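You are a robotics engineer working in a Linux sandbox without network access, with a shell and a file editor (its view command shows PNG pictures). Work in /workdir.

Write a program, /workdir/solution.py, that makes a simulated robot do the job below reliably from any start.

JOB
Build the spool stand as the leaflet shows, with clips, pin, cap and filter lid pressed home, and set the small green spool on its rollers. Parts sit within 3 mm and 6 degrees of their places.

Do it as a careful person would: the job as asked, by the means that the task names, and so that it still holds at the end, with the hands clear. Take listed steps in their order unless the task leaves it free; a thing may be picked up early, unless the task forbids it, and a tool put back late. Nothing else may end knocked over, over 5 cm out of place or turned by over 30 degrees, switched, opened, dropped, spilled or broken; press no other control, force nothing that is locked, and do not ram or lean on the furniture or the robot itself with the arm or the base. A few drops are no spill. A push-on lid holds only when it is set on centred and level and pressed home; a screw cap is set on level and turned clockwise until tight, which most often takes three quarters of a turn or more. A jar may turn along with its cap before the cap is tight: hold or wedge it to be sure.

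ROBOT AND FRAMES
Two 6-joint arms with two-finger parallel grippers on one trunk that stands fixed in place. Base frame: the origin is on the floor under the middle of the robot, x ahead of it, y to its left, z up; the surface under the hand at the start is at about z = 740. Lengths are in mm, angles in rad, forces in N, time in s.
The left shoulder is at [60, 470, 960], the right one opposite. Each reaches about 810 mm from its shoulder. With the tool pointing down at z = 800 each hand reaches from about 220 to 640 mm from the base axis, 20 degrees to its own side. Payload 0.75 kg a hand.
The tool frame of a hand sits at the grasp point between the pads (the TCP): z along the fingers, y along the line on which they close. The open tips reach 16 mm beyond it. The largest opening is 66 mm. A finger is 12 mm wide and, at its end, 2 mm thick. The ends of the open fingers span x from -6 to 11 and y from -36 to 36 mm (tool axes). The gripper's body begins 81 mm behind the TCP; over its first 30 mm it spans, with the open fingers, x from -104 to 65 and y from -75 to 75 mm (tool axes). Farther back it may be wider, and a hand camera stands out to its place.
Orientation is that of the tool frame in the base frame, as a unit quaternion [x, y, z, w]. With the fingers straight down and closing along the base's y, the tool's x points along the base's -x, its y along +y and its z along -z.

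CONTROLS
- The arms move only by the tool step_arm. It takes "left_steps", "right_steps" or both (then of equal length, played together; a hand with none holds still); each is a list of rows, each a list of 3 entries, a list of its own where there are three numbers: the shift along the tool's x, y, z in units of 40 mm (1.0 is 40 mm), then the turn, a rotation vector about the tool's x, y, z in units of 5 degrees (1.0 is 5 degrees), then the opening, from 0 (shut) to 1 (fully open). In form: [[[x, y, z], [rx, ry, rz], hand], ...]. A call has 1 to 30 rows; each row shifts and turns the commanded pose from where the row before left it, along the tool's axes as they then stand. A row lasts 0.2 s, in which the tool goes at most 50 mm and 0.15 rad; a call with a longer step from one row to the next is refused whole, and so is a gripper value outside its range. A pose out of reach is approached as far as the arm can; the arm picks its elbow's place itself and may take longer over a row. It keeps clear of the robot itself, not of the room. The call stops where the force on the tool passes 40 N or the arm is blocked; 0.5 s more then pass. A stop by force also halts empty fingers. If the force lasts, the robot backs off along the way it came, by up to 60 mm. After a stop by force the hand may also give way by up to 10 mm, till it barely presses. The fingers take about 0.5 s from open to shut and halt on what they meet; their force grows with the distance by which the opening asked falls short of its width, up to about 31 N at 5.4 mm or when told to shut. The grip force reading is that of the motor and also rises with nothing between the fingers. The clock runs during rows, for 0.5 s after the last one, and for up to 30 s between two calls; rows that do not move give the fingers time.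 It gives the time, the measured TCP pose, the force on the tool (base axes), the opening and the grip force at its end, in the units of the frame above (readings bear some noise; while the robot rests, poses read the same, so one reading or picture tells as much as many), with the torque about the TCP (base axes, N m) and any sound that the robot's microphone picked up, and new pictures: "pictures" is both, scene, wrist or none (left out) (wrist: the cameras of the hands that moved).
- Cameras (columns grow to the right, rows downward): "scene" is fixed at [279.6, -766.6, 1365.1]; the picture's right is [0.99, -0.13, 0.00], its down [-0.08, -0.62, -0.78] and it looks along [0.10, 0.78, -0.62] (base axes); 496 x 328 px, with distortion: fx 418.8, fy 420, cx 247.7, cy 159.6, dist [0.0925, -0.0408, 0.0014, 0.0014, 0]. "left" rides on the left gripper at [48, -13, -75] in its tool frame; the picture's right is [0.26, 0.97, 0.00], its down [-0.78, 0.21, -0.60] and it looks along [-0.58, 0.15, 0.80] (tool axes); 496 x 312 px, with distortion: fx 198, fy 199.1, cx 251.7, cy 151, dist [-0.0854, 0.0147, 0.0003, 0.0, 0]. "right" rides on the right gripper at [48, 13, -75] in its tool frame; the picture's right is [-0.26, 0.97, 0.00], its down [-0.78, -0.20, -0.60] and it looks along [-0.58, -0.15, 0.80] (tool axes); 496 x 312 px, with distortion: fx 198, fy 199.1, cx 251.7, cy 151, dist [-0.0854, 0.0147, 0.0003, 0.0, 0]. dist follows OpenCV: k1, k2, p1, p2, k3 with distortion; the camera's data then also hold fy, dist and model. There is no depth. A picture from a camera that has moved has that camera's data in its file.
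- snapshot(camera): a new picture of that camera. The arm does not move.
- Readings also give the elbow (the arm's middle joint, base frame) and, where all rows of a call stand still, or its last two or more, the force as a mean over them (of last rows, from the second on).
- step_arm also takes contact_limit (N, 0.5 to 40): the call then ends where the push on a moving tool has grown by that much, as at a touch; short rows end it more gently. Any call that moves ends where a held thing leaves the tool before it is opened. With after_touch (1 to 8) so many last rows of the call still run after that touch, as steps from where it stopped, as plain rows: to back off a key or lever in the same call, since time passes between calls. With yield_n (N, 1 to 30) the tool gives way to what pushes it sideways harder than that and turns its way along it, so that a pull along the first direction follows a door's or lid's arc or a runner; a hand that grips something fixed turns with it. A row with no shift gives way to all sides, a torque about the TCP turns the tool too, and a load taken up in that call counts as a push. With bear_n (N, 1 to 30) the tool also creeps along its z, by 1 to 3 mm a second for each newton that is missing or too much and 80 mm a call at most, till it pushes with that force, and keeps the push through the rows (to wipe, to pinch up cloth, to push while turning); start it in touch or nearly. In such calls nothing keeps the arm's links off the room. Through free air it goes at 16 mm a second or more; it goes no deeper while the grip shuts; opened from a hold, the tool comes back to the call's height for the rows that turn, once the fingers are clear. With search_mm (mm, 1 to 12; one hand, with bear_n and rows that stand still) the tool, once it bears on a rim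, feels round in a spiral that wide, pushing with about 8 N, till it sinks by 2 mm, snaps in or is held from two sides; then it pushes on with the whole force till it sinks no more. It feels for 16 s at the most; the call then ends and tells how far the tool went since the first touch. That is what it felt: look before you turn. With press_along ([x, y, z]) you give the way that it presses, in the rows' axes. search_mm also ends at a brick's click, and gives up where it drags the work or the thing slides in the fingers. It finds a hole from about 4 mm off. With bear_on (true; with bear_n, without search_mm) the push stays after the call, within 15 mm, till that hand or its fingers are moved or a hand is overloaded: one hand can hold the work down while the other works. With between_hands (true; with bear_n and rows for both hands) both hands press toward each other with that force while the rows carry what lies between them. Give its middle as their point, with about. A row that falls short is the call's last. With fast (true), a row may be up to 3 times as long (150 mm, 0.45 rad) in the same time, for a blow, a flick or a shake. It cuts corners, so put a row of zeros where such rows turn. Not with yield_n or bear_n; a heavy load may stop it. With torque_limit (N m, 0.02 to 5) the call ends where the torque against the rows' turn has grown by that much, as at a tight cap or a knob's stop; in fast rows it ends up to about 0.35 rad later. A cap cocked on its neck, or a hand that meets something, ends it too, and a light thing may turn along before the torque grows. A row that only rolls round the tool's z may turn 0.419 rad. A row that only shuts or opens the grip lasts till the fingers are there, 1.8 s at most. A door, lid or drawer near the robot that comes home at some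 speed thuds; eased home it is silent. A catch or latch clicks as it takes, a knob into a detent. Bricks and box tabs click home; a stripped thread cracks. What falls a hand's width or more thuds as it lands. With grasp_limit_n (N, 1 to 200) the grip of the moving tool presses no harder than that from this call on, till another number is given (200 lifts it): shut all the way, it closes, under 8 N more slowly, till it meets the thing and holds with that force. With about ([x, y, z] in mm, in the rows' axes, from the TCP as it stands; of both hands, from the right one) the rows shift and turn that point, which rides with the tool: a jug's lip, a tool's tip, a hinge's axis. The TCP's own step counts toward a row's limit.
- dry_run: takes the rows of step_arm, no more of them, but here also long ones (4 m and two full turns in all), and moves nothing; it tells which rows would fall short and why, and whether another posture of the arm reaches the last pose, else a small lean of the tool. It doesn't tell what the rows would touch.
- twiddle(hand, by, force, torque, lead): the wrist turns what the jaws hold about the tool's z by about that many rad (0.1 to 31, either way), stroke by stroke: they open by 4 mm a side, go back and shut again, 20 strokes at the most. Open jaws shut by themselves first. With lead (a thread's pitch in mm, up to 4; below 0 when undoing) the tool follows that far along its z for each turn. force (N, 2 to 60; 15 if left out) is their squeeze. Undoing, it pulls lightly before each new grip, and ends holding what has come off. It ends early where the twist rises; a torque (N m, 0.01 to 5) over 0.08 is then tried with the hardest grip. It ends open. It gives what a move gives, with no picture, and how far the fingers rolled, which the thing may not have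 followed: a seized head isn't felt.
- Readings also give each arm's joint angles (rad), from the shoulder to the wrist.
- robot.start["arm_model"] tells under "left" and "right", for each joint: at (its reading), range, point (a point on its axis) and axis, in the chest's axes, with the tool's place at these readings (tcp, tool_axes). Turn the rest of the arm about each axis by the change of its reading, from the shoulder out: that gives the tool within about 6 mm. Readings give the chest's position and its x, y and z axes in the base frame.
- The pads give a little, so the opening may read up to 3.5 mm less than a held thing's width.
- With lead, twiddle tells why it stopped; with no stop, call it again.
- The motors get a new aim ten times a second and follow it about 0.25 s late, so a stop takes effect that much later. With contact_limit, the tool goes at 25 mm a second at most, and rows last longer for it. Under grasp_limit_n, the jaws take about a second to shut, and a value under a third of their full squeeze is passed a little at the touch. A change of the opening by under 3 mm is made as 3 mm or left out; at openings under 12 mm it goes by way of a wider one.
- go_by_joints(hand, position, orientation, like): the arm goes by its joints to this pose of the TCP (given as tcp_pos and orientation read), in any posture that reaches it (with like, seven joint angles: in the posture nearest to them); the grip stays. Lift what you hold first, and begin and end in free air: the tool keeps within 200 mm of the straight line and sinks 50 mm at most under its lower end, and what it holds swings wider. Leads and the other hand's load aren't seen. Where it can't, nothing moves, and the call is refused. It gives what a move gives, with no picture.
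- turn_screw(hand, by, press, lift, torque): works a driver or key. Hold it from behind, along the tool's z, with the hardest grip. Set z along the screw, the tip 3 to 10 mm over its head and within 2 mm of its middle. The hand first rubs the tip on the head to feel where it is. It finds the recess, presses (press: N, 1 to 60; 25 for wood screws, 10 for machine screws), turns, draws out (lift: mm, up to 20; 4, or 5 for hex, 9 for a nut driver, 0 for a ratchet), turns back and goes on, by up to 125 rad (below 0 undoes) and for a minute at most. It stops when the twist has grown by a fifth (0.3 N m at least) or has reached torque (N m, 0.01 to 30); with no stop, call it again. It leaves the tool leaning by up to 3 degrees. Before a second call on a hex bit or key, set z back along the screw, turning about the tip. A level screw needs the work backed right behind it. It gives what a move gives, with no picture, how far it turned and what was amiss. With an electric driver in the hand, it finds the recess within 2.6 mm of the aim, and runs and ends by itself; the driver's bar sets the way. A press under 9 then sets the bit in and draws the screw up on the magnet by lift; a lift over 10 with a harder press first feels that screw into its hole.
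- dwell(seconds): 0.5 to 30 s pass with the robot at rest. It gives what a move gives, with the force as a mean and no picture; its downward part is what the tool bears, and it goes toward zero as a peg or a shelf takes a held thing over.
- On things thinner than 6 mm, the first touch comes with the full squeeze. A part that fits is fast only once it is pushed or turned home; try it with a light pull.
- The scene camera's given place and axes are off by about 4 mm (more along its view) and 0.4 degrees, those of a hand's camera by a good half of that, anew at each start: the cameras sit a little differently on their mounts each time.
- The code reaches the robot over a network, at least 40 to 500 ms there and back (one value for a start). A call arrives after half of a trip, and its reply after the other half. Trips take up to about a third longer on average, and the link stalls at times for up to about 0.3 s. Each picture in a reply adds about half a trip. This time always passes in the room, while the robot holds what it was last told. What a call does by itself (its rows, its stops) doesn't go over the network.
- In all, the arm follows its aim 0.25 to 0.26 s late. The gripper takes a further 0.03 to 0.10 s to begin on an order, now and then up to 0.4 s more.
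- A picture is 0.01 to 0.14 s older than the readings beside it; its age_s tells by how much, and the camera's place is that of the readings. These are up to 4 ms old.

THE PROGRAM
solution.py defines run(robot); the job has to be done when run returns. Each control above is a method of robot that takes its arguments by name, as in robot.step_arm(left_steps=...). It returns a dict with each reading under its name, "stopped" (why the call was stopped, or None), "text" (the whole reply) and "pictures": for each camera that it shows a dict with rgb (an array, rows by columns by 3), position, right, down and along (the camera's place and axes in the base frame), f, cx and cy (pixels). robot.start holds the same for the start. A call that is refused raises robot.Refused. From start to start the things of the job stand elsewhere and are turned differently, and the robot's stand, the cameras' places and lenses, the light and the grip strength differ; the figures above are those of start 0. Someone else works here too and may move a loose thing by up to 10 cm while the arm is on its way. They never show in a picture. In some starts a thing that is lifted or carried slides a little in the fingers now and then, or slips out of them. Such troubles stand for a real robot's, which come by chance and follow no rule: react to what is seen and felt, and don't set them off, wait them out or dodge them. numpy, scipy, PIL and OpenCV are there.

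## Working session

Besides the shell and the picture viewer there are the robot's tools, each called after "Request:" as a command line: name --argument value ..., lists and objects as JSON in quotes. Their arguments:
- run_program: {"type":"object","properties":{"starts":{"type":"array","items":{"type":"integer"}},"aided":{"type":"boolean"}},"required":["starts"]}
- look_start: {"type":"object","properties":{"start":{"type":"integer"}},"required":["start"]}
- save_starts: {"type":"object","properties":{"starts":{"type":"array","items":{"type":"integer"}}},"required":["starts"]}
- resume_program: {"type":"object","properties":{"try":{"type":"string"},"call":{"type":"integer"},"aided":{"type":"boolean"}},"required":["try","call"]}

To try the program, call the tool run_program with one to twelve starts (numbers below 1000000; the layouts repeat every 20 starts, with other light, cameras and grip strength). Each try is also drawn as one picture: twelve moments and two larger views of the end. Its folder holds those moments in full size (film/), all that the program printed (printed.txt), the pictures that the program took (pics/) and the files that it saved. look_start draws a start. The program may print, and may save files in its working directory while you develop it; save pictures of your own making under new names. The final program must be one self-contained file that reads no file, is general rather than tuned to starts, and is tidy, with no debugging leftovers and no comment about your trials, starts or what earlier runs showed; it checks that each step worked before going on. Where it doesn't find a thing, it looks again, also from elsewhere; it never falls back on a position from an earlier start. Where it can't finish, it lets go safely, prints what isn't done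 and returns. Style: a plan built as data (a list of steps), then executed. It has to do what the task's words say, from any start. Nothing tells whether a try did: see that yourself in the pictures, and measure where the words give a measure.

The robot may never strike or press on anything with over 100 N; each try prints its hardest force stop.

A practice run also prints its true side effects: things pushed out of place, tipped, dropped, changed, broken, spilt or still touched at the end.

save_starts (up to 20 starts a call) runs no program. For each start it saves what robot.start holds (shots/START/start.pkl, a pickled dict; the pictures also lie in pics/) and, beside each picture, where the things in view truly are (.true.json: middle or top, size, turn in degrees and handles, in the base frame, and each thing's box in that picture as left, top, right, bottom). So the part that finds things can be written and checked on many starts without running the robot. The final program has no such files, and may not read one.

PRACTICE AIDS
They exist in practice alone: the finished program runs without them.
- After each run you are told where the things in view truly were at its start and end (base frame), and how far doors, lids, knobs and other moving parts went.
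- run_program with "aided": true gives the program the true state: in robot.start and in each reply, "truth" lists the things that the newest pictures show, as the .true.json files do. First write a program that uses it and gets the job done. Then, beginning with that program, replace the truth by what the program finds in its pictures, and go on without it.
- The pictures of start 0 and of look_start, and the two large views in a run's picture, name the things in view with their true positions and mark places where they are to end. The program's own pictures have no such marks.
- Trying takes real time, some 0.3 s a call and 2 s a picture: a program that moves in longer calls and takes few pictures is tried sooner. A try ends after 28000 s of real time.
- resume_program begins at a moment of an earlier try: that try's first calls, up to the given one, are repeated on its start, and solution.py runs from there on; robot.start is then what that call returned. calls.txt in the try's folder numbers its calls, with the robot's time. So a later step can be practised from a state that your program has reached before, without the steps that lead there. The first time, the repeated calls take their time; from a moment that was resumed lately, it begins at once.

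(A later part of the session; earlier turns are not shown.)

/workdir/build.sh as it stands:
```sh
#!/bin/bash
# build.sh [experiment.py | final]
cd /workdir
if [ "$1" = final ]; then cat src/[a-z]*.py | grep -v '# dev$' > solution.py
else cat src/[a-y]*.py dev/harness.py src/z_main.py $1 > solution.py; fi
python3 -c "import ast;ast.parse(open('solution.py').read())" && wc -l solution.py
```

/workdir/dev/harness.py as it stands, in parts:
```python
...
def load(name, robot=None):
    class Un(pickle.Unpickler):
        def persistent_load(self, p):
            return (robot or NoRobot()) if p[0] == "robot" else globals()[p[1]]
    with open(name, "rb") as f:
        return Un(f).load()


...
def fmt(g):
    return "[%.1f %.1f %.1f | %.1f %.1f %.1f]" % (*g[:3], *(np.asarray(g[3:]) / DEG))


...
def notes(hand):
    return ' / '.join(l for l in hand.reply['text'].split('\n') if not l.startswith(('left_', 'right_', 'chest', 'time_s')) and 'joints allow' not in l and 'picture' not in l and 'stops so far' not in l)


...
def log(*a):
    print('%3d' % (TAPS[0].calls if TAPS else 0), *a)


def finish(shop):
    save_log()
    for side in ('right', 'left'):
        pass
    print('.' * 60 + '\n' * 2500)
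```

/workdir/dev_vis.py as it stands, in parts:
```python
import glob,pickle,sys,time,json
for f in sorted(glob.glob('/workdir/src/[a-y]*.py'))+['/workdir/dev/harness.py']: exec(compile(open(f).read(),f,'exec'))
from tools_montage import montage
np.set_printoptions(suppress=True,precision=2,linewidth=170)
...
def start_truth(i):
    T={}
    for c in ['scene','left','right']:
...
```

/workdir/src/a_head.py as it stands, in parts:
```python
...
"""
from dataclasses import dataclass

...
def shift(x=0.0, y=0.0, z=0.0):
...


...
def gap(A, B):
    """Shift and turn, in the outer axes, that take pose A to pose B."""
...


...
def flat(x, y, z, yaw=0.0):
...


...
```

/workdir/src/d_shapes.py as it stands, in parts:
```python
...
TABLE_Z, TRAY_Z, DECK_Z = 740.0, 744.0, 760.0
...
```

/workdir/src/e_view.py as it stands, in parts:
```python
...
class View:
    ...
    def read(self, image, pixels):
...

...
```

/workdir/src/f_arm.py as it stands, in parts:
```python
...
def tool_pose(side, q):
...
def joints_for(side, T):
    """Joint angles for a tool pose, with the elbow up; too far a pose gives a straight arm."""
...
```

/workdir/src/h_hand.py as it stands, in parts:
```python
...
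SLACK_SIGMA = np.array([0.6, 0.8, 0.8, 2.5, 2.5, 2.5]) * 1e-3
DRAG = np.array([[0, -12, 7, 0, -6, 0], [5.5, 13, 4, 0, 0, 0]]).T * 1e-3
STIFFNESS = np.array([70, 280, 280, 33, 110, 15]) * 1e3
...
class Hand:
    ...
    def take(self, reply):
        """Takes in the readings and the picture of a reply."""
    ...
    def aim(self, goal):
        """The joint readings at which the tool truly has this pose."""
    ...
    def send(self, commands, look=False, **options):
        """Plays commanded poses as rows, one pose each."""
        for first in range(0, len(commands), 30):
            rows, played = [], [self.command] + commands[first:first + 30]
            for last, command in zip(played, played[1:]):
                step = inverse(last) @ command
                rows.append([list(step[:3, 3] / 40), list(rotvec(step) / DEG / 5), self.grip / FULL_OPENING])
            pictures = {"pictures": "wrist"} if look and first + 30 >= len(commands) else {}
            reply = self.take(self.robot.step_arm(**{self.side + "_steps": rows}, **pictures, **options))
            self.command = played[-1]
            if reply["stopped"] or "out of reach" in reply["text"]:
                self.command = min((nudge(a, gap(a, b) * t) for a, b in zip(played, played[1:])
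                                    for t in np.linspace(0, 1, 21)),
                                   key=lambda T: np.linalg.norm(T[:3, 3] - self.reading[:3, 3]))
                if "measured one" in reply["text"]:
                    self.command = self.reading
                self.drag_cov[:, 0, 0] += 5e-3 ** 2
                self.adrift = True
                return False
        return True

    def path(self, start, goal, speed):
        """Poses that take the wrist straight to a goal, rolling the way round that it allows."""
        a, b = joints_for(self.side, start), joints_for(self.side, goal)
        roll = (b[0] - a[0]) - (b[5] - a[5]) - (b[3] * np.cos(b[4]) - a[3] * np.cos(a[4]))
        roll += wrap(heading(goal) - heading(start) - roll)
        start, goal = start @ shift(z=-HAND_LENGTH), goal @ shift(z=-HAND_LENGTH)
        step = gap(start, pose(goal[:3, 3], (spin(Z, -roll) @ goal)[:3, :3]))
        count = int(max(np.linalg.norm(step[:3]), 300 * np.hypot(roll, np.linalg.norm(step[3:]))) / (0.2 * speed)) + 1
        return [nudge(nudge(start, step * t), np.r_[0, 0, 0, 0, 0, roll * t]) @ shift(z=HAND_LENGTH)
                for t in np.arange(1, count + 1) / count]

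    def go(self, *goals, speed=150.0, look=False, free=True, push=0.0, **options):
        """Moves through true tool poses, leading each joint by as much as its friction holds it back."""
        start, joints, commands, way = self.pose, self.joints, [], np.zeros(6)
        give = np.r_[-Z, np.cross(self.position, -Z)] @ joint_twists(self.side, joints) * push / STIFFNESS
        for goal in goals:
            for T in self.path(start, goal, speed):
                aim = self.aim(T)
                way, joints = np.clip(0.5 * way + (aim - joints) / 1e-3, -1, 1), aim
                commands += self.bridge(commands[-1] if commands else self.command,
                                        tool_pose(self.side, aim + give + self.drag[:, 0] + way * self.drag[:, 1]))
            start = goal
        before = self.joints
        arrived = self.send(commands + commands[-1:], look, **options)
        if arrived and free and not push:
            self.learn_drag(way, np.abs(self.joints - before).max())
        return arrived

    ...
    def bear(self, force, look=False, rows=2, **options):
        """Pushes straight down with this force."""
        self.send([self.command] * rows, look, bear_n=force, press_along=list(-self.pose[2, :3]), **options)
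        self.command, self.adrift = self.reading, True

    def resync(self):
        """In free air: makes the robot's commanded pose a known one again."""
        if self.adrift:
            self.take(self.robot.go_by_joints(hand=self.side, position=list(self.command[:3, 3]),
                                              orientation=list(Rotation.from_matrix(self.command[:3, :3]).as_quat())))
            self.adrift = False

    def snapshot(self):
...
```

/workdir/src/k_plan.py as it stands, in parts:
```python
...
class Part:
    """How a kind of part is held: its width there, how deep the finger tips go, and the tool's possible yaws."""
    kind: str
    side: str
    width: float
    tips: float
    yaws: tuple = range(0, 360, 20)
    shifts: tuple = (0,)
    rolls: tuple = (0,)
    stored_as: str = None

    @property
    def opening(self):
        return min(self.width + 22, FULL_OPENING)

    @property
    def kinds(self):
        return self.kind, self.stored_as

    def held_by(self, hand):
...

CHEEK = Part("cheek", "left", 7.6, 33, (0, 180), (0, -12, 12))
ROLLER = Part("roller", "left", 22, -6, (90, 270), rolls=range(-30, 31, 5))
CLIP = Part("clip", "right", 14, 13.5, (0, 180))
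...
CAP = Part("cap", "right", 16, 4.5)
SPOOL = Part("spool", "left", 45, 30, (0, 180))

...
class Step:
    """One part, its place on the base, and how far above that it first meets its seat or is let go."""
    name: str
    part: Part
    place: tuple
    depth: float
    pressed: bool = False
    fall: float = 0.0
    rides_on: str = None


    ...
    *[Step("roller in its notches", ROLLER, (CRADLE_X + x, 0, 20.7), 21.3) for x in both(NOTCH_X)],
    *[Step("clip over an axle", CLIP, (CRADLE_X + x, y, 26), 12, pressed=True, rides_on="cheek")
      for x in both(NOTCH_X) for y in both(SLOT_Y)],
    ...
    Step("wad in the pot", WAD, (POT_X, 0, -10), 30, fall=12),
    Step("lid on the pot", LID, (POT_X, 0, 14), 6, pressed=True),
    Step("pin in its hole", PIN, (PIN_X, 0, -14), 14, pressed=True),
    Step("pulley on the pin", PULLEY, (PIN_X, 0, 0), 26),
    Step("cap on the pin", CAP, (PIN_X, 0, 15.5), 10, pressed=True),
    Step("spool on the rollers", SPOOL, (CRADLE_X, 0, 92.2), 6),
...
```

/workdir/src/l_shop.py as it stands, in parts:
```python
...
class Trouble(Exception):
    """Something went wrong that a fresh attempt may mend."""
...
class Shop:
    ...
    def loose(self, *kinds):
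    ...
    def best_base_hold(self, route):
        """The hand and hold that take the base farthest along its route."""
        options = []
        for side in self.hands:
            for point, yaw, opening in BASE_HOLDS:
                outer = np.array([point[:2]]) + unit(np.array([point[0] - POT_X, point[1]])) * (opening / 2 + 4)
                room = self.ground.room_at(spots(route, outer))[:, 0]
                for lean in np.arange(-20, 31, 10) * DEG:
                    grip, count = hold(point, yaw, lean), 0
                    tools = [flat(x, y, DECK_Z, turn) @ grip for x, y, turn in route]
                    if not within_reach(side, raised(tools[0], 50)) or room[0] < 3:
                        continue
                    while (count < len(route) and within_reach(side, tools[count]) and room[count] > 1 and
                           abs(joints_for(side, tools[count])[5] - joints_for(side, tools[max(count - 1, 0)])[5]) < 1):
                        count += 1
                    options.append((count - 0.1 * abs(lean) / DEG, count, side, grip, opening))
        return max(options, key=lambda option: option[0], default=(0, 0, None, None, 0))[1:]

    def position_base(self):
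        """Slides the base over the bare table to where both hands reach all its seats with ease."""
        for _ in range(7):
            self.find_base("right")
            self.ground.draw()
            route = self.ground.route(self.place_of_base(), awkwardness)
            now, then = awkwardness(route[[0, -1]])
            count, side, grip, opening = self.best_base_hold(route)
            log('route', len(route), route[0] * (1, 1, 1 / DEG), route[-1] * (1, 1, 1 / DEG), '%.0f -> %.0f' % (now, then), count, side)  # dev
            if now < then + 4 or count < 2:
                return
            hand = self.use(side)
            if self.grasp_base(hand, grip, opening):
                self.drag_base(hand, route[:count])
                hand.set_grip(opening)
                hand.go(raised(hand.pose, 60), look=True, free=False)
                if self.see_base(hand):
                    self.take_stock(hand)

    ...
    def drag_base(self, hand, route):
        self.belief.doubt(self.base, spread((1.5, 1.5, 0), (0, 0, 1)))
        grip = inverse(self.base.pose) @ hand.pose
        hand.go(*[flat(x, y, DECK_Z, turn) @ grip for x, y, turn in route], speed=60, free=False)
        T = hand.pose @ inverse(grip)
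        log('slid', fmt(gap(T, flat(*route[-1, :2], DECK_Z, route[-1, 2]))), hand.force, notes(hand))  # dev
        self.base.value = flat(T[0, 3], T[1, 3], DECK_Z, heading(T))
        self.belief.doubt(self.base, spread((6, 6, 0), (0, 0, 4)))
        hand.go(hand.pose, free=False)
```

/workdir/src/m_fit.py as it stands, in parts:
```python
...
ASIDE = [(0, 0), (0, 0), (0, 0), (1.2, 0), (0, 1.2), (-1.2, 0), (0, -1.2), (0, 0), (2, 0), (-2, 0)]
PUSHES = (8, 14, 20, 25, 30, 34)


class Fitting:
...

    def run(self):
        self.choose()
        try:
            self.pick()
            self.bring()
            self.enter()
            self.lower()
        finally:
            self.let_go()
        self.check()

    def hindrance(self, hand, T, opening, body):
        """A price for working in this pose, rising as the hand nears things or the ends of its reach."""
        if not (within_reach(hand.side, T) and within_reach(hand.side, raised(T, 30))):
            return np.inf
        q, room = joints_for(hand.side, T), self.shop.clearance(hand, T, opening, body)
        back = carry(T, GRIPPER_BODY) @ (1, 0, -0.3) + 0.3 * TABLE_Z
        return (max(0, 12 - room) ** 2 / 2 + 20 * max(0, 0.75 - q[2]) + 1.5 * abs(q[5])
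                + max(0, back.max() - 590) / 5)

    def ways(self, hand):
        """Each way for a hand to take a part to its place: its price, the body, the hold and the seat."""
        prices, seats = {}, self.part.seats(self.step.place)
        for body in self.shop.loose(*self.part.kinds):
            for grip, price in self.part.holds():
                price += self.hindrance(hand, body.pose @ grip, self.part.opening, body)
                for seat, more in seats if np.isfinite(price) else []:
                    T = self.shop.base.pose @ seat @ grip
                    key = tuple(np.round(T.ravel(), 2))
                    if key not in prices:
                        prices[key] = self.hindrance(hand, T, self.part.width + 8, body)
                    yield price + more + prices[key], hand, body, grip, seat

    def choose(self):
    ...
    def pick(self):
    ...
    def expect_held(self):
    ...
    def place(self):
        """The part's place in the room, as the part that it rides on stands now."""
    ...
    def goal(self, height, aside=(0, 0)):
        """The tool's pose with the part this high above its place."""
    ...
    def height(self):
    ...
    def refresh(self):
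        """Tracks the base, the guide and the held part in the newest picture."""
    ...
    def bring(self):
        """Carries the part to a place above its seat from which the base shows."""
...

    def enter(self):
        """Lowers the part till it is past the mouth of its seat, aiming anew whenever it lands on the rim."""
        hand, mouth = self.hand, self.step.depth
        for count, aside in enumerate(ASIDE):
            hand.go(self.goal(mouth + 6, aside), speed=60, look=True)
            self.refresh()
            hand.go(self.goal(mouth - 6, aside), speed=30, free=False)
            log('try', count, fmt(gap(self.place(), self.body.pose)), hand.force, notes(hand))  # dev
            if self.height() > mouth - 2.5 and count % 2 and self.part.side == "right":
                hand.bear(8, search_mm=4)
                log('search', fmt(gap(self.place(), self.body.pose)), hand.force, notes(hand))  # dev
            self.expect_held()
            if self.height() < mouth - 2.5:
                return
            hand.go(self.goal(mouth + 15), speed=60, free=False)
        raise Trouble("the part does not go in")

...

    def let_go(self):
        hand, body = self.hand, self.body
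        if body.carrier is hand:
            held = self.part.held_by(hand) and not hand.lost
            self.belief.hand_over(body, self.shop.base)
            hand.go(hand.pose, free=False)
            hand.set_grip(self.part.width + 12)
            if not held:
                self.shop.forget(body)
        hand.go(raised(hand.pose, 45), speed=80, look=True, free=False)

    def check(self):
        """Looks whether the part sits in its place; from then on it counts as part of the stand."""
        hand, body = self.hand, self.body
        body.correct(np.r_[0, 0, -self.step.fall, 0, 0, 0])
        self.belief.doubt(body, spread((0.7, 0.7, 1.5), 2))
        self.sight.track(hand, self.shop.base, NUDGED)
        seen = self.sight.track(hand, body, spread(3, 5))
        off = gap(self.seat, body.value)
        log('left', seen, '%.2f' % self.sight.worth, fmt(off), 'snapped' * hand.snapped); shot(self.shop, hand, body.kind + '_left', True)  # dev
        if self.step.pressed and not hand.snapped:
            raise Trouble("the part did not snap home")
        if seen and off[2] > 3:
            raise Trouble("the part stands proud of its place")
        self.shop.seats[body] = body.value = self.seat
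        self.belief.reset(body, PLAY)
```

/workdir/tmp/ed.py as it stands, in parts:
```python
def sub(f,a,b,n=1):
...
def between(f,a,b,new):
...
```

View /workdir/tmp/m.png

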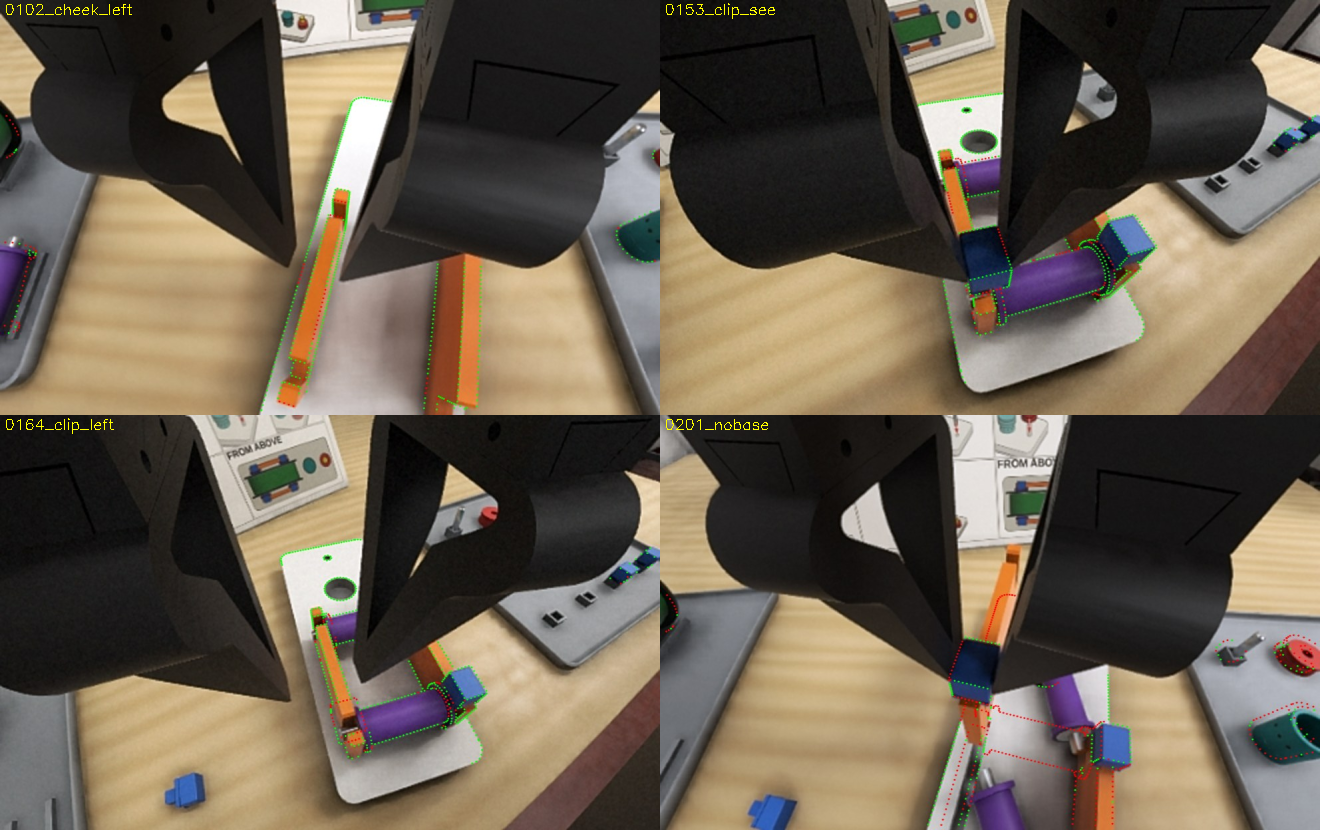

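```bash
cd /workdir && python3 - <<'E'
exec(open('dev_vis.py').read())
np.set_printoptions(precision=1,floatmode='fixed',formatter={'float':lambda v:'%6.1f'%v})
L=pickle.load(open('runs/021_start5/log.pkl','rb'))
prev=None
for l in L:
    s=l['side'];q=joints_for(s,l['reading']);c=joints_for(s,l['command'])
    if prev is not None and (47<=l['call']<=54 or 62<=l['call']<=77 or 255<=l['call']<=259):
        print(l['call'],'dq',1e3*(q-prev[0]),'dc',1e3*(c-prev[1]),'lag',1e3*(c-q),'q2 %.2f'%q[2])
    prev=q,c
E
```

```text
47 dq [  -3.2  -97.6  -11.8    7.4  118.1   -6.8] dc [  -3.3 -118.4  -18.5    0.1  118.1   -6.5] lag [  -0.9  -26.9  -11.5    2.5    0.6   -6.3] q2 2.42
48 dq [-1248.5  795.0 -1456.6   28.1  712.2  368.9] dc [-1248.0  811.7 -1464.7   27.3  710.6  380.5] lag [  -0.5  -10.2  -19.6    1.7   -0.9    5.2] q2 0.97
49 dq [  17.0   22.3   35.9  -20.4 -104.5   19.2] dc [  19.3   18.8   61.1  -20.6 -110.9   16.4] lag [   1.8  -13.7    5.6    1.5   -7.3    2.4] q2 1.00
50 dq [  -0.2    3.2   21.3    0.1  -29.3   -0.5] dc [ -12.6    9.3   26.6    2.0  -34.2  -10.0] lag [ -10.6   -7.6   10.9    3.4  -12.3   -7.1] q2 1.02
51 dq [  -4.2  -17.7    1.5    0.7   27.1   -3.6] dc [   0.0  -45.6  -32.7    0.6   49.2    0.1] lag [  -6.4  -35.5  -23.3    3.2    9.8   -3.4] q2 1.02
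52 dq [  -0.5    2.1    3.3    0.7  -12.9   -0.4] dc [   0.0   28.3   17.1   -0.2  -23.0    8.6] lag [  -5.8   -9.4   -9.5    2.4   -0.3    5.7] q2 1.03
53 dq [  -0.3   14.2   12.4   -6.0  -25.4    3.9] dc [   7.9   15.6   19.6   -8.3  -26.5    2.9] lag [   2.4   -8.0   -2.3    0.0   -1.4    4.7] q2 1.04
54 dq [  -0.2   14.4    4.8    0.2  -19.2   -1.0] dc [   1.4   16.9    5.9    1.4  -22.7   -5.0] lag [   4.0   -5.5   -1.3    1.2   -4.9    0.6] q2 1.04
62 dq [-1196.4  442.8 -879.9   95.8  497.8  312.8] dc [-1193.2  463.7 -880.0   97.9  485.7  325.1] lag [  -0.2   -9.8  -13.3    3.5   -5.4    6.3] q2 1.28
63 dq [  15.3   56.8   14.3  -11.5  -77.6   40.7] dc [  16.5   53.9   31.3  -14.2  -75.9   33.8] lag [   0.9  -12.7    3.7    0.8   -3.6   -0.6] q2 1.30
64 dq [  -0.4    4.1    8.4   -0.8  -21.7   -0.2] dc [  -7.5   16.2    7.3   -4.6  -22.1   -7.9] lag [  -6.1   -0.5    2.6   -3.0   -4.1   -8.2] q2 1.30
65 dq [   0.2   -5.5  -20.8    0.3   47.6   -1.9] dc [   0.0  -46.3  -32.1    3.3   47.4   -7.8] lag [  -6.3  -41.3   -8.7    0.1   -4.3  -14.1] q2 1.28
66 dq [   1.0   -0.6   14.4   -1.3  -25.6   -5.8] dc [   0.1   14.4   25.8   -1.1  -21.3    3.1] lag [  -7.2  -26.3    2.8    0.3    0.0   -5.2] q2 1.30
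67 dq [  -1.8    6.2    7.9    0.4  -20.8    5.3] dc [  -4.0   32.5    4.5   -1.3  -21.4   12.2] lag [  -9.3    0.0   -0.6   -1.4   -0.5    1.7] q2 1.31
68 dq [  -2.7  -12.4  -13.6    1.8   39.9   -7.0] dc [   0.0  -49.1  -32.1    5.7   46.7  -15.7] lag [  -6.6  -36.7  -19.1    2.4    6.2   -7.0] q2 1.29
69 dq [  -0.1   11.3   -3.5    0.6    1.0   -0.0] dc [   2.5   29.2   25.8   -3.7  -20.5   11.1] lag [  -4.0  -18.7   10.1   -1.8  -15.3    4.1] q2 1.29
70 dq [   0.3    7.4    6.6   -3.4  -28.4    8.0] dc [   2.7   15.9    8.6   -6.2  -31.8    7.8] lag [  -1.5  -10.3   12.1   -4.7  -18.7    3.9] q2 1.30
71 dq [   0.2  -14.5  -15.4    0.2   35.1   -7.4] dc [  -0.7  -46.0  -32.9    3.2   47.8  -16.3] lag [  -2.5  -41.8   -5.4   -1.6   -5.9   -5.0] q2 1.28
72 dq [  -0.3   -1.1   11.7   -2.6  -18.4    3.7] dc [   5.1   28.6   21.9   -0.7  -19.1   12.9] lag [   2.8  -12.0    4.8    0.3   -6.5    4.3] q2 1.29
73 dq [   2.1   14.8    3.0   -4.1  -19.9    8.5] dc [   1.7   21.5    5.4   -2.2  -24.2    3.8] lag [   2.5   -5.3    7.1    2.2  -10.9   -0.4] q2 1.29
74 dq [  -0.6  -15.2   -7.2    4.2   32.4   -5.2] dc [  -9.9  -49.1  -28.1    6.3   45.2  -17.7] lag [  -6.8  -39.2  -13.8    4.3    1.9  -12.8] q2 1.29
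75 dq [   0.7   -0.0   15.6    0.0  -19.4   -2.9] dc [   8.1   11.3   32.5   -2.8  -24.1    5.1] lag [   0.5  -27.8    3.1    1.5   -2.9   -4.8] q2 1.30
76 dq [  -1.2   15.2    3.6    0.5  -21.9    2.4] dc [  -5.8   31.7    5.7   -1.9  -25.5   10.0] lag [  -4.1  -11.3    5.2   -0.8   -6.5    2.8] q2 1.31
77 dq [  -1.6   21.3   -1.1    0.2  -18.6    0.5] dc [  -1.4   22.2  -18.7   -2.0  -20.4    0.3] lag [  -3.8  -10.3  -12.3   -3.0   -8.3    2.6] q2 1.31
255 dq [ 400.1  489.8 -1116.0  -26.3  650.4  125.2] dc [ 395.4  514.4 -1132.9  -21.6  664.0  113.6] lag [  -3.8   -5.2  -35.5    1.6   11.4   -9.5] q2 0.62
256 dq [ -17.1   53.1  -16.6    8.3  -34.3  -12.0] dc [ -19.5   56.6  -19.9   13.9  -30.3  -11.1] lag [  -6.2   -1.7  -38.8    7.2   15.5   -8.6] q2 0.60
257 dq [  -0.6    8.6    2.7    7.8  -15.4   -1.6] dc [  10.6   12.9   31.6    1.4  -19.6   16.3] lag [   5.1    2.6   -9.9    0.9   11.3    9.3] q2 0.61
258 dq [   0.3   -0.4  -46.9   -1.3   65.8    0.4] dc [   0.0  -50.2  -44.0   -8.5   47.6   -3.2] lag [   4.8  -47.2   -7.0   -6.4   -6.8    5.7] q2 0.56
259 dq [   2.9   -3.0   47.4  -11.3  -41.9   11.0] dc [   0.0    9.3   32.2   -0.5  -22.0    1.5] lag [   1.9  -34.9  -22.2    4.3   13.0   -3.8] q2 0.61
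```

```bash
cd /workdir && cat > tmp/lag.py <<'E'
exec(open('dev_vis.py').read())
rows=[]
for f in sys.argv[1:]:
    L=pickle.load(open(f'runs/{f}/log.pkl','rb'));prev={}
    for l in L:
        s=l['side'];q=joints_for(s,l['reading']);c=joints_for(s,l['command'])
        if not l['ok'] or l['options']: prev[s]=None;prev[s+'bad']=l['call'];continue
        if prev.get(s) is not None and l['call']-prev.get(s+'bad',-99)>10 and l['call']>41 and l['force'][2]<4.5:
            rows.append((f,s,l['call'],1e3*(q-prev[s][0]),1e3*(c-prev[s][1]),1e3*(c-q),q,l['t']-prev[s][2]))
        prev[s]=q,c,l['t']
for j in (0,1,2,3,4,5):
    print('joint',j)
    for s in ('left','right'):
        out=[]
        for lo,hi in ((-1e4,-100),(-100,-20),(-20,-6),(-6,-1.5),(-1.5,1.5),(1.5,6),(6,20),(20,100),(100,1e4)):
            v=np.array([r[5][j] for r in rows if r[1]==s and lo<r[3][j]<=hi])
            out.append('%5.1f±%-4.1f(%2d)'%(np.median(v),v.std(),len(v)) if len(v) else ' '*14)
        print(' ',s[0],' '.join(out))
E
python3 tmp/lag.py 021_start5; python3 tmp/lag.py 021_start2
```

```text
joint 0
  l  -0.2±1.0 ( 5)                 -6.0±0.0 ( 1)  -4.9±3.7 ( 6)  -0.4±3.3 (36)   2.3±1.5 ( 8)   1.4±1.0 ( 4)                 -3.2±3.1 ( 7)
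  r  -3.5±2.2 ( 7)                 -6.3±1.8 ( 7)  -2.5±3.9 (11)  -2.6±3.2 (58)   3.3±2.0 (12)   0.7±2.0 ( 4)   3.4±0.0 ( 1)  -1.3±2.1 (10)
joint 1
  l -12.6±2.9 ( 6) -35.5±5.9 (11) -36.7±4.5 ( 5) -25.5±7.8 ( 3) -20.9±6.6 (17) -14.3±7.1 ( 3) -11.3±3.7 ( 7) -10.7±2.8 ( 6)  -8.8±4.6 ( 9)
  r -19.8±13.0( 8) -33.8±4.9 (16) -33.4±12.5( 6) -30.2±6.9 (15) -22.1±8.8 (21)  -8.3±7.2 ( 8)  -6.2±6.2 ( 9)  -9.1±4.6 (10)  -7.3±4.5 (17)
joint 2
  l -19.6±6.4 ( 7) -14.3±5.3 ( 6) -11.5±5.5 ( 9)  -6.7±9.8 ( 6)  -6.3±9.1 (10)  -4.4±5.8 ( 7)   3.0±3.5 (10)   0.7±7.3 ( 6)  -5.7±7.1 ( 6)
  r -18.6±8.2 (12) -20.4±16.7( 9) -17.6±7.6 (19) -13.9±9.4 ( 7)  -5.2±8.2 (12)  -5.3±6.1 (20)  -3.7±4.8 ( 8)  -4.0±9.3 (15)  -4.5±5.1 ( 8)
joint 3
  l   4.9±0.0 ( 1)   1.5±0.5 ( 3)   3.0±4.0 ( 8)   4.4±3.4 (14)   0.3±3.2 (21)   3.7±3.3 ( 8)   2.9±5.1 ( 6)   1.4±2.8 ( 5)   6.5±0.0 ( 1)
  r  -0.3±6.8 ( 3)   2.5±3.8 ( 8)   3.5±5.5 (19)   1.8±5.5 (18)   0.5±4.0 (19)   0.5±5.1 (19)   0.5±4.1 (14)   5.0±3.9 ( 6)   7.9±3.7 ( 4)
joint 4
  l   3.7±6.4 (11)   0.1±3.4 (10)  -0.3±4.7 ( 7)   1.2±3.4 ( 7)  -2.0±5.7 ( 6)  -0.3±2.3 ( 5)  -1.7±0.0 ( 1)   1.2±4.9 (11)   1.3±4.3 ( 9)
  r  -1.8±5.1 (18)  -1.6±7.9 (18)  -0.1±8.9 ( 9)  -0.5±3.0 (13)  -4.6±3.9 ( 9)  -2.9±2.1 ( 4)  -2.3±4.7 ( 8)  -2.4±4.2 (16)  -1.9±7.3 (15)
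joint 5
  l  -7.8±3.0 ( 5)  -6.1±0.0 ( 1)  -7.0±2.1 ( 5)  -4.9±5.4 (12)  -0.4±4.9 (17)  -0.1±5.3 (10)   0.6±7.1 ( 8)  -0.9±0.3 ( 2)   5.1±5.2 ( 7)
  r  -8.4±3.5 (10)  -6.8±2.9 ( 7)  -5.3±4.9 (12)   0.7±5.6 (15)  -2.1±5.3 (22)  -1.9±4.8 (15)   0.2±6.3 (12)   1.6±6.8 ( 7)  -0.1±6.3 (10)
joint 0
  l  -3.3±2.4 ( 8)  -4.1±1.3 ( 7) -10.7±11.0( 6)  -6.0±11.7(11)  -1.4±4.4 (59)   1.5±2.9 (14)   2.5±4.0 ( 5)                 -0.8±6.1 (12)
  r  -8.3±5.3 ( 6)                                 1.4±1.6 ( 3)   2.7±3.0 (18)   8.5±2.8 ( 8)  10.1±0.8 ( 2)                  3.4±3.4 ( 8)
joint 1
  l -14.6±6.8 (12) -30.0±5.1 (18) -32.4±2.3 ( 5) -18.6±9.8 (12) -22.0±9.4 (25) -10.4±8.8 (10)  -4.0±10.6( 5)  -6.1±8.2 (21)  -3.5±6.6 (14)
  r -12.7±8.7 ( 7) -30.1±6.0 ( 5) -19.5±1.1 ( 2) -16.8±1.6 ( 2) -13.5±6.3 (10)                 -8.3±3.2 ( 4)  -5.9±4.6 ( 4)  -2.5±7.3 (11)
joint 2
  l -27.8±13.5(13) -21.3±9.6 (17) -14.2±9.4 (13)  -8.7±12.2(11)  -8.2±12.2(20)  -0.6±8.1 (10)  -6.7±10.0(13)  -3.3±10.2(13)  -2.6±11.1(12)
  r -17.6±14.4( 7) -19.7±7.1 ( 4) -13.4±3.4 ( 3) -11.7±6.7 ( 5) -13.8±6.7 ( 5)  -7.2±7.1 ( 7)  -2.8±4.9 ( 4)  -1.5±2.9 ( 4)  -5.1±4.7 ( 6)
joint 3
  l  -2.0±0.7 ( 2)   0.2±4.0 ( 7)   2.0±2.9 (14)   0.6±2.2 (17)  -1.4±2.3 (47)  -0.1±2.6 (21)  -2.0±4.4 ( 7)   0.7±1.6 ( 3)   1.0±2.3 ( 4)
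  r                  1.2±0.0 ( 1)  -1.7±2.1 ( 9)   1.5±2.2 (12)  -0.9±2.8 ( 9)  -4.7±3.2 ( 6)  -1.4±3.4 ( 5)  -0.2±1.6 ( 3)               
joint 4
  l   0.5±4.8 (15)   0.3±5.9 (20)   5.3±6.4 ( 9)   2.4±5.6 ( 6)   1.3±5.4 (14)  -3.1±7.3 (16)   0.7±5.3 ( 4)   4.7±5.7 (20)   6.0±4.9 (18)
  r   2.6±4.1 (10)  -2.0±2.1 ( 6)  -1.1±7.9 ( 2)   6.0±4.5 ( 5)  -1.3±0.4 ( 3)   0.3±3.6 ( 4)   0.1±0.0 ( 1)  -7.5±2.2 ( 3)   1.9±5.8 (11)
joint 5
  l  -7.9±5.2 (12)  -9.5±4.4 ( 3)  -6.2±7.0 (15)  -4.1±6.1 ( 8)  -0.9±5.4 (39)   0.6±4.1 (15)  -0.7±6.6 (11)  -0.8±5.0 ( 6)   1.3±7.1 (13)
  r  -6.2±3.0 ( 7)  -5.1±0.0 ( 1)   0.6±3.2 ( 6)  -1.2±7.5 ( 7)   2.4±4.3 ( 7)   2.5±2.8 ( 6)   8.8±1.3 ( 5) -12.9±0.0 ( 1)   4.1±7.3 ( 5)
```

```bash
cd /workdir && python3 - <<'E'
exec(open('tmp/ed.py').read())
H='src/h_hand.py'
sub(H,'DRAG = np.array([[0, -12, 7, 0, -6, 0], [5.5, 13, 4, 0, 0, 0]]).T * 1e-3','DRAG = np.array([[0, -16, -4, 0, -2, -2], [4, 12.5, 6.5, 0, 0, 3]]).T * 1e-3')
sub(H,'''                    self.command = self.reading
''','''                    self.command = self.resting_command()
''')
sub(H,'''        self.command, self.adrift = self.reading, True
''','''        self.command, self.adrift = self.resting_command(), True
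''')
sub(H,'''    def path(self''','''    def resting_command(self):
        """The command under which the arm, on its way down, would come to rest where it is."""
        return tool_pose(self.side, self.joints + self.drag @ (1, 0) + self.drag[:, 1] * (0, 0.7, 0.7, 0, 0, 0))

    def path(self''')
sub(H,'''                way, joints = np.clip(0.5 * way + (aim - joints) / 1e-3, -1, 1), aim
''','''                way, joints = np.clip(0.5 * way + (aim - joints) / 1e-3, -1, 1), aim
                way[0] /= 1 + min(4, ((aim[0] - self.joints[0]) / 0.03) ** 2)
''')
sub(H,'''        if self.adrift:
            self.take(self.robot.go_by_joints(hand=self.side, position=list(self.command[:3, 3]),
                                              orientation=list(Rotation.from_matrix(self.command[:3, :3]).as_quat())))
            self.adrift = False
''','''        with suppress(self.robot.Refused):
            self.take(self.robot.go_by_joints(hand=self.side, position=list(self.command[:3, 3]),
                                              orientation=list(Rotation.from_matrix(self.command[:3, :3]).as_quat())))
            self.adrift = False
''')
sub('src/a_head.py','from dataclasses','from contextlib import suppress\nfrom dataclasses')
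S='src/l_shop.py'
sub(S,'''        hand.go(*[flat(x, y, DECK_Z, turn) @ grip for x, y, turn in route], speed=60, free=False)
''','''        tools = [flat(x, y, DECK_Z, turn) @ grip for x, y, turn in route]
        if hand.go(*tools, speed=60, free=False):
            hand.go(shift(*0.8 * gap(hand.pose, tools[-1])[:2]) @ tools[-1], speed=40, free=False)
''')
sub(S,'for _ in range(7):','for slides in range(7):')
sub(S,'now < then + 4 or','now < then + 4 + 2 * slides or')
F='src/m_fit.py'
between(F,'    def run(self):','    def hindrance','''    def run(self):
        self.choose()
        try:
            self.pick()
            self.bring()
            self.insert()
        finally:
            self.let_go()
        self.check()

''')
sub(F,'''        for body in self.shop.loose(*self.part.kinds):
''','''        bodies = self.shop.loose(*self.part.kinds)
        for body in [body for body in bodies if body.carrier is self.shop.base] or bodies:
''')
between(F,'    def enter(self):','    def let_go','''    def insert(self):
        """Puts the part home, backing off and aiming anew whenever it catches on the way."""
        mouth, hover = self.step.depth, self.step.depth + 6
        for count, aside in enumerate(ASIDE):
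            self.take_aim(hover, aside)
            if hover < mouth or self.enter(aside, feel=count % 2 and self.part.feels):
                if self.lower(aside, count):
                    return
                hover = 7 if self.step.pressed and count % 3 < 2 else mouth + 6
            self.hand.go(self.goal(hover + 9 * (hover > mouth)), speed=60, free=False)
        raise Trouble("the part does not go home")

    def take_aim(self, height, aside):
        hand, free = self.hand, height > self.step.depth
        hand.go(self.goal(height, aside), speed=60, look=True, free=free)
        self.refresh()
        for _ in range(3):
            if np.linalg.norm(gap(hand.pose, self.goal(height, aside))[:2]) > 1.5:
                hand.go(self.goal(height - 1, aside), speed=60, free=free)
                log('aim', fmt(gap(self.place(), self.body.pose)))  # dev

    def enter(self, aside, feel):
        """Lowers the part past the mouth of its seat, if need be feeling for it; tells whether it went in."""
        hand, mouth = self.hand, self.step.depth
        hand.go(self.goal(mouth - 6, aside), speed=30, free=False)
        log('try', fmt(gap(self.place(), self.body.pose)), hand.force, notes(hand))  # dev
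        if feel and self.height() > mouth - 2.5:
            hand.bear(8, search_mm=4)
            log('search', fmt(gap(self.place(), self.body.pose)), hand.force, notes(hand)[:90])  # dev
        self.expect_held()
        return hand.snapped or self.height() < mouth - 2.5

    def lower(self, aside, count):
        """Takes the part to the bottom of its seat and presses a push fit till it snaps; tells whether it is home."""
        hand, step = self.hand, self.step
        for push in (0, *np.arange(8, step.press + 4 * min(count, 3) + 1, 6).clip(0, 34)):
            if hand.snapped:
                return True
            hand.go(self.goal(step.fall - 1.5, aside), speed=30, push=push, free=False)
            log('press', push, fmt(gap(self.place(), self.body.pose)), hand.force, notes(hand))  # dev
            self.expect_held()
            if not step.pressed and self.height() < step.fall + 1.5:
                return True
        return hand.snapped or (not step.pressed and self.height() < step.fall + 3)

''')
sub(F,'PUSHES = (8, 14, 20, 25, 30, 34)\n','')
sub(F,'''        if self.step.pressed and not hand.snapped:
            raise Trouble("the part did not snap home")
        if seen and off[2] > 3:''','''        if seen and off[2] > 3 and not hand.snapped:''')
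P='src/k_plan.py'
sub(P,'''    stored_as: str = None
''','''    stored_as: str = None
    feels: bool = True
''')
sub(P,'(0, -12, 12))','(0, -12, 12), feels=False)')
sub(P,'rolls=range(-30, 31, 5))','rolls=range(-30, 31, 5), feels=False)')
sub(P,'45, 30, (0, 180))','45, 30, (0, 180), feels=False)')
sub(P,'''    pressed: bool = False
    fall: float = 0.0
    rides_on: str = None
''','''    press: float = 8.0
    fall: float = 0.0
    rides_on: str = None

    @property
    def pressed(self):
        return self.press > 8
''')
sub(P,'12, pressed=True','12, press=20');sub(P,'6, pressed=True','6, press=26');sub(P,'14, pressed=True','14, press=32');sub(P,'10, pressed=True','10, press=26')
sub('dev/harness.py',"print('.' * 60 + '\\n' * 2500)","print('\\n' * 2500 + '.')")
E
cat > tmp/sum.py <<'E'
import sys,glob,re
for d in sorted(glob.glob(f'/workdir/runs/{sys.argv[1]}*/')):
    L=[l.rstrip() for l in open(d+'printed.txt') if l.strip()]
    print('##',d.split('/')[-2]);cur='';out=[]
    for l in L:
        w=l.split()
        if len(w)<2 or w[1]=='found':continue
        if w[1]=='==': out.append(f"{w[0]}:{w[2]}({w[-5][0]}{w[-3]},{w[-1]})");continue
        if w[1] in('try','search','press'):
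            if out: out[-1]+={'try':'t','search':'s','press':'p'}[w[1]]
            if 'stopped' in l and w[1]!='search': out.append('\n   !'+l[:200]+'\n  ')
        elif w[1] in ('hover','around','shut'):
            if 'False' in l and out: out[-1]+=w[1][0].upper()
        elif w[1]=='see':
            if ' 0.00 ' in l.split('[')[0] and out: out[-1]+='?'+''.join('01'[x!='0.00'] for x in l.split('[')[0].split()[2:])
        elif w[1]=='left':
            if 'False' in l: out[-1]+='L'
        elif w[1] in('aim','slid') or w[1:3]==['base','down']: pass
        elif w[1].startswith('base['): out.append('%d things\n  '%l.count('['))
        else: out.append('\n   !'+l[:150]+'\n  ')
    print('  ',re.sub(r'\n\s*\n','\n',' '.join(out)))
E
./build.sh
```

```text
1857 solution.py
```

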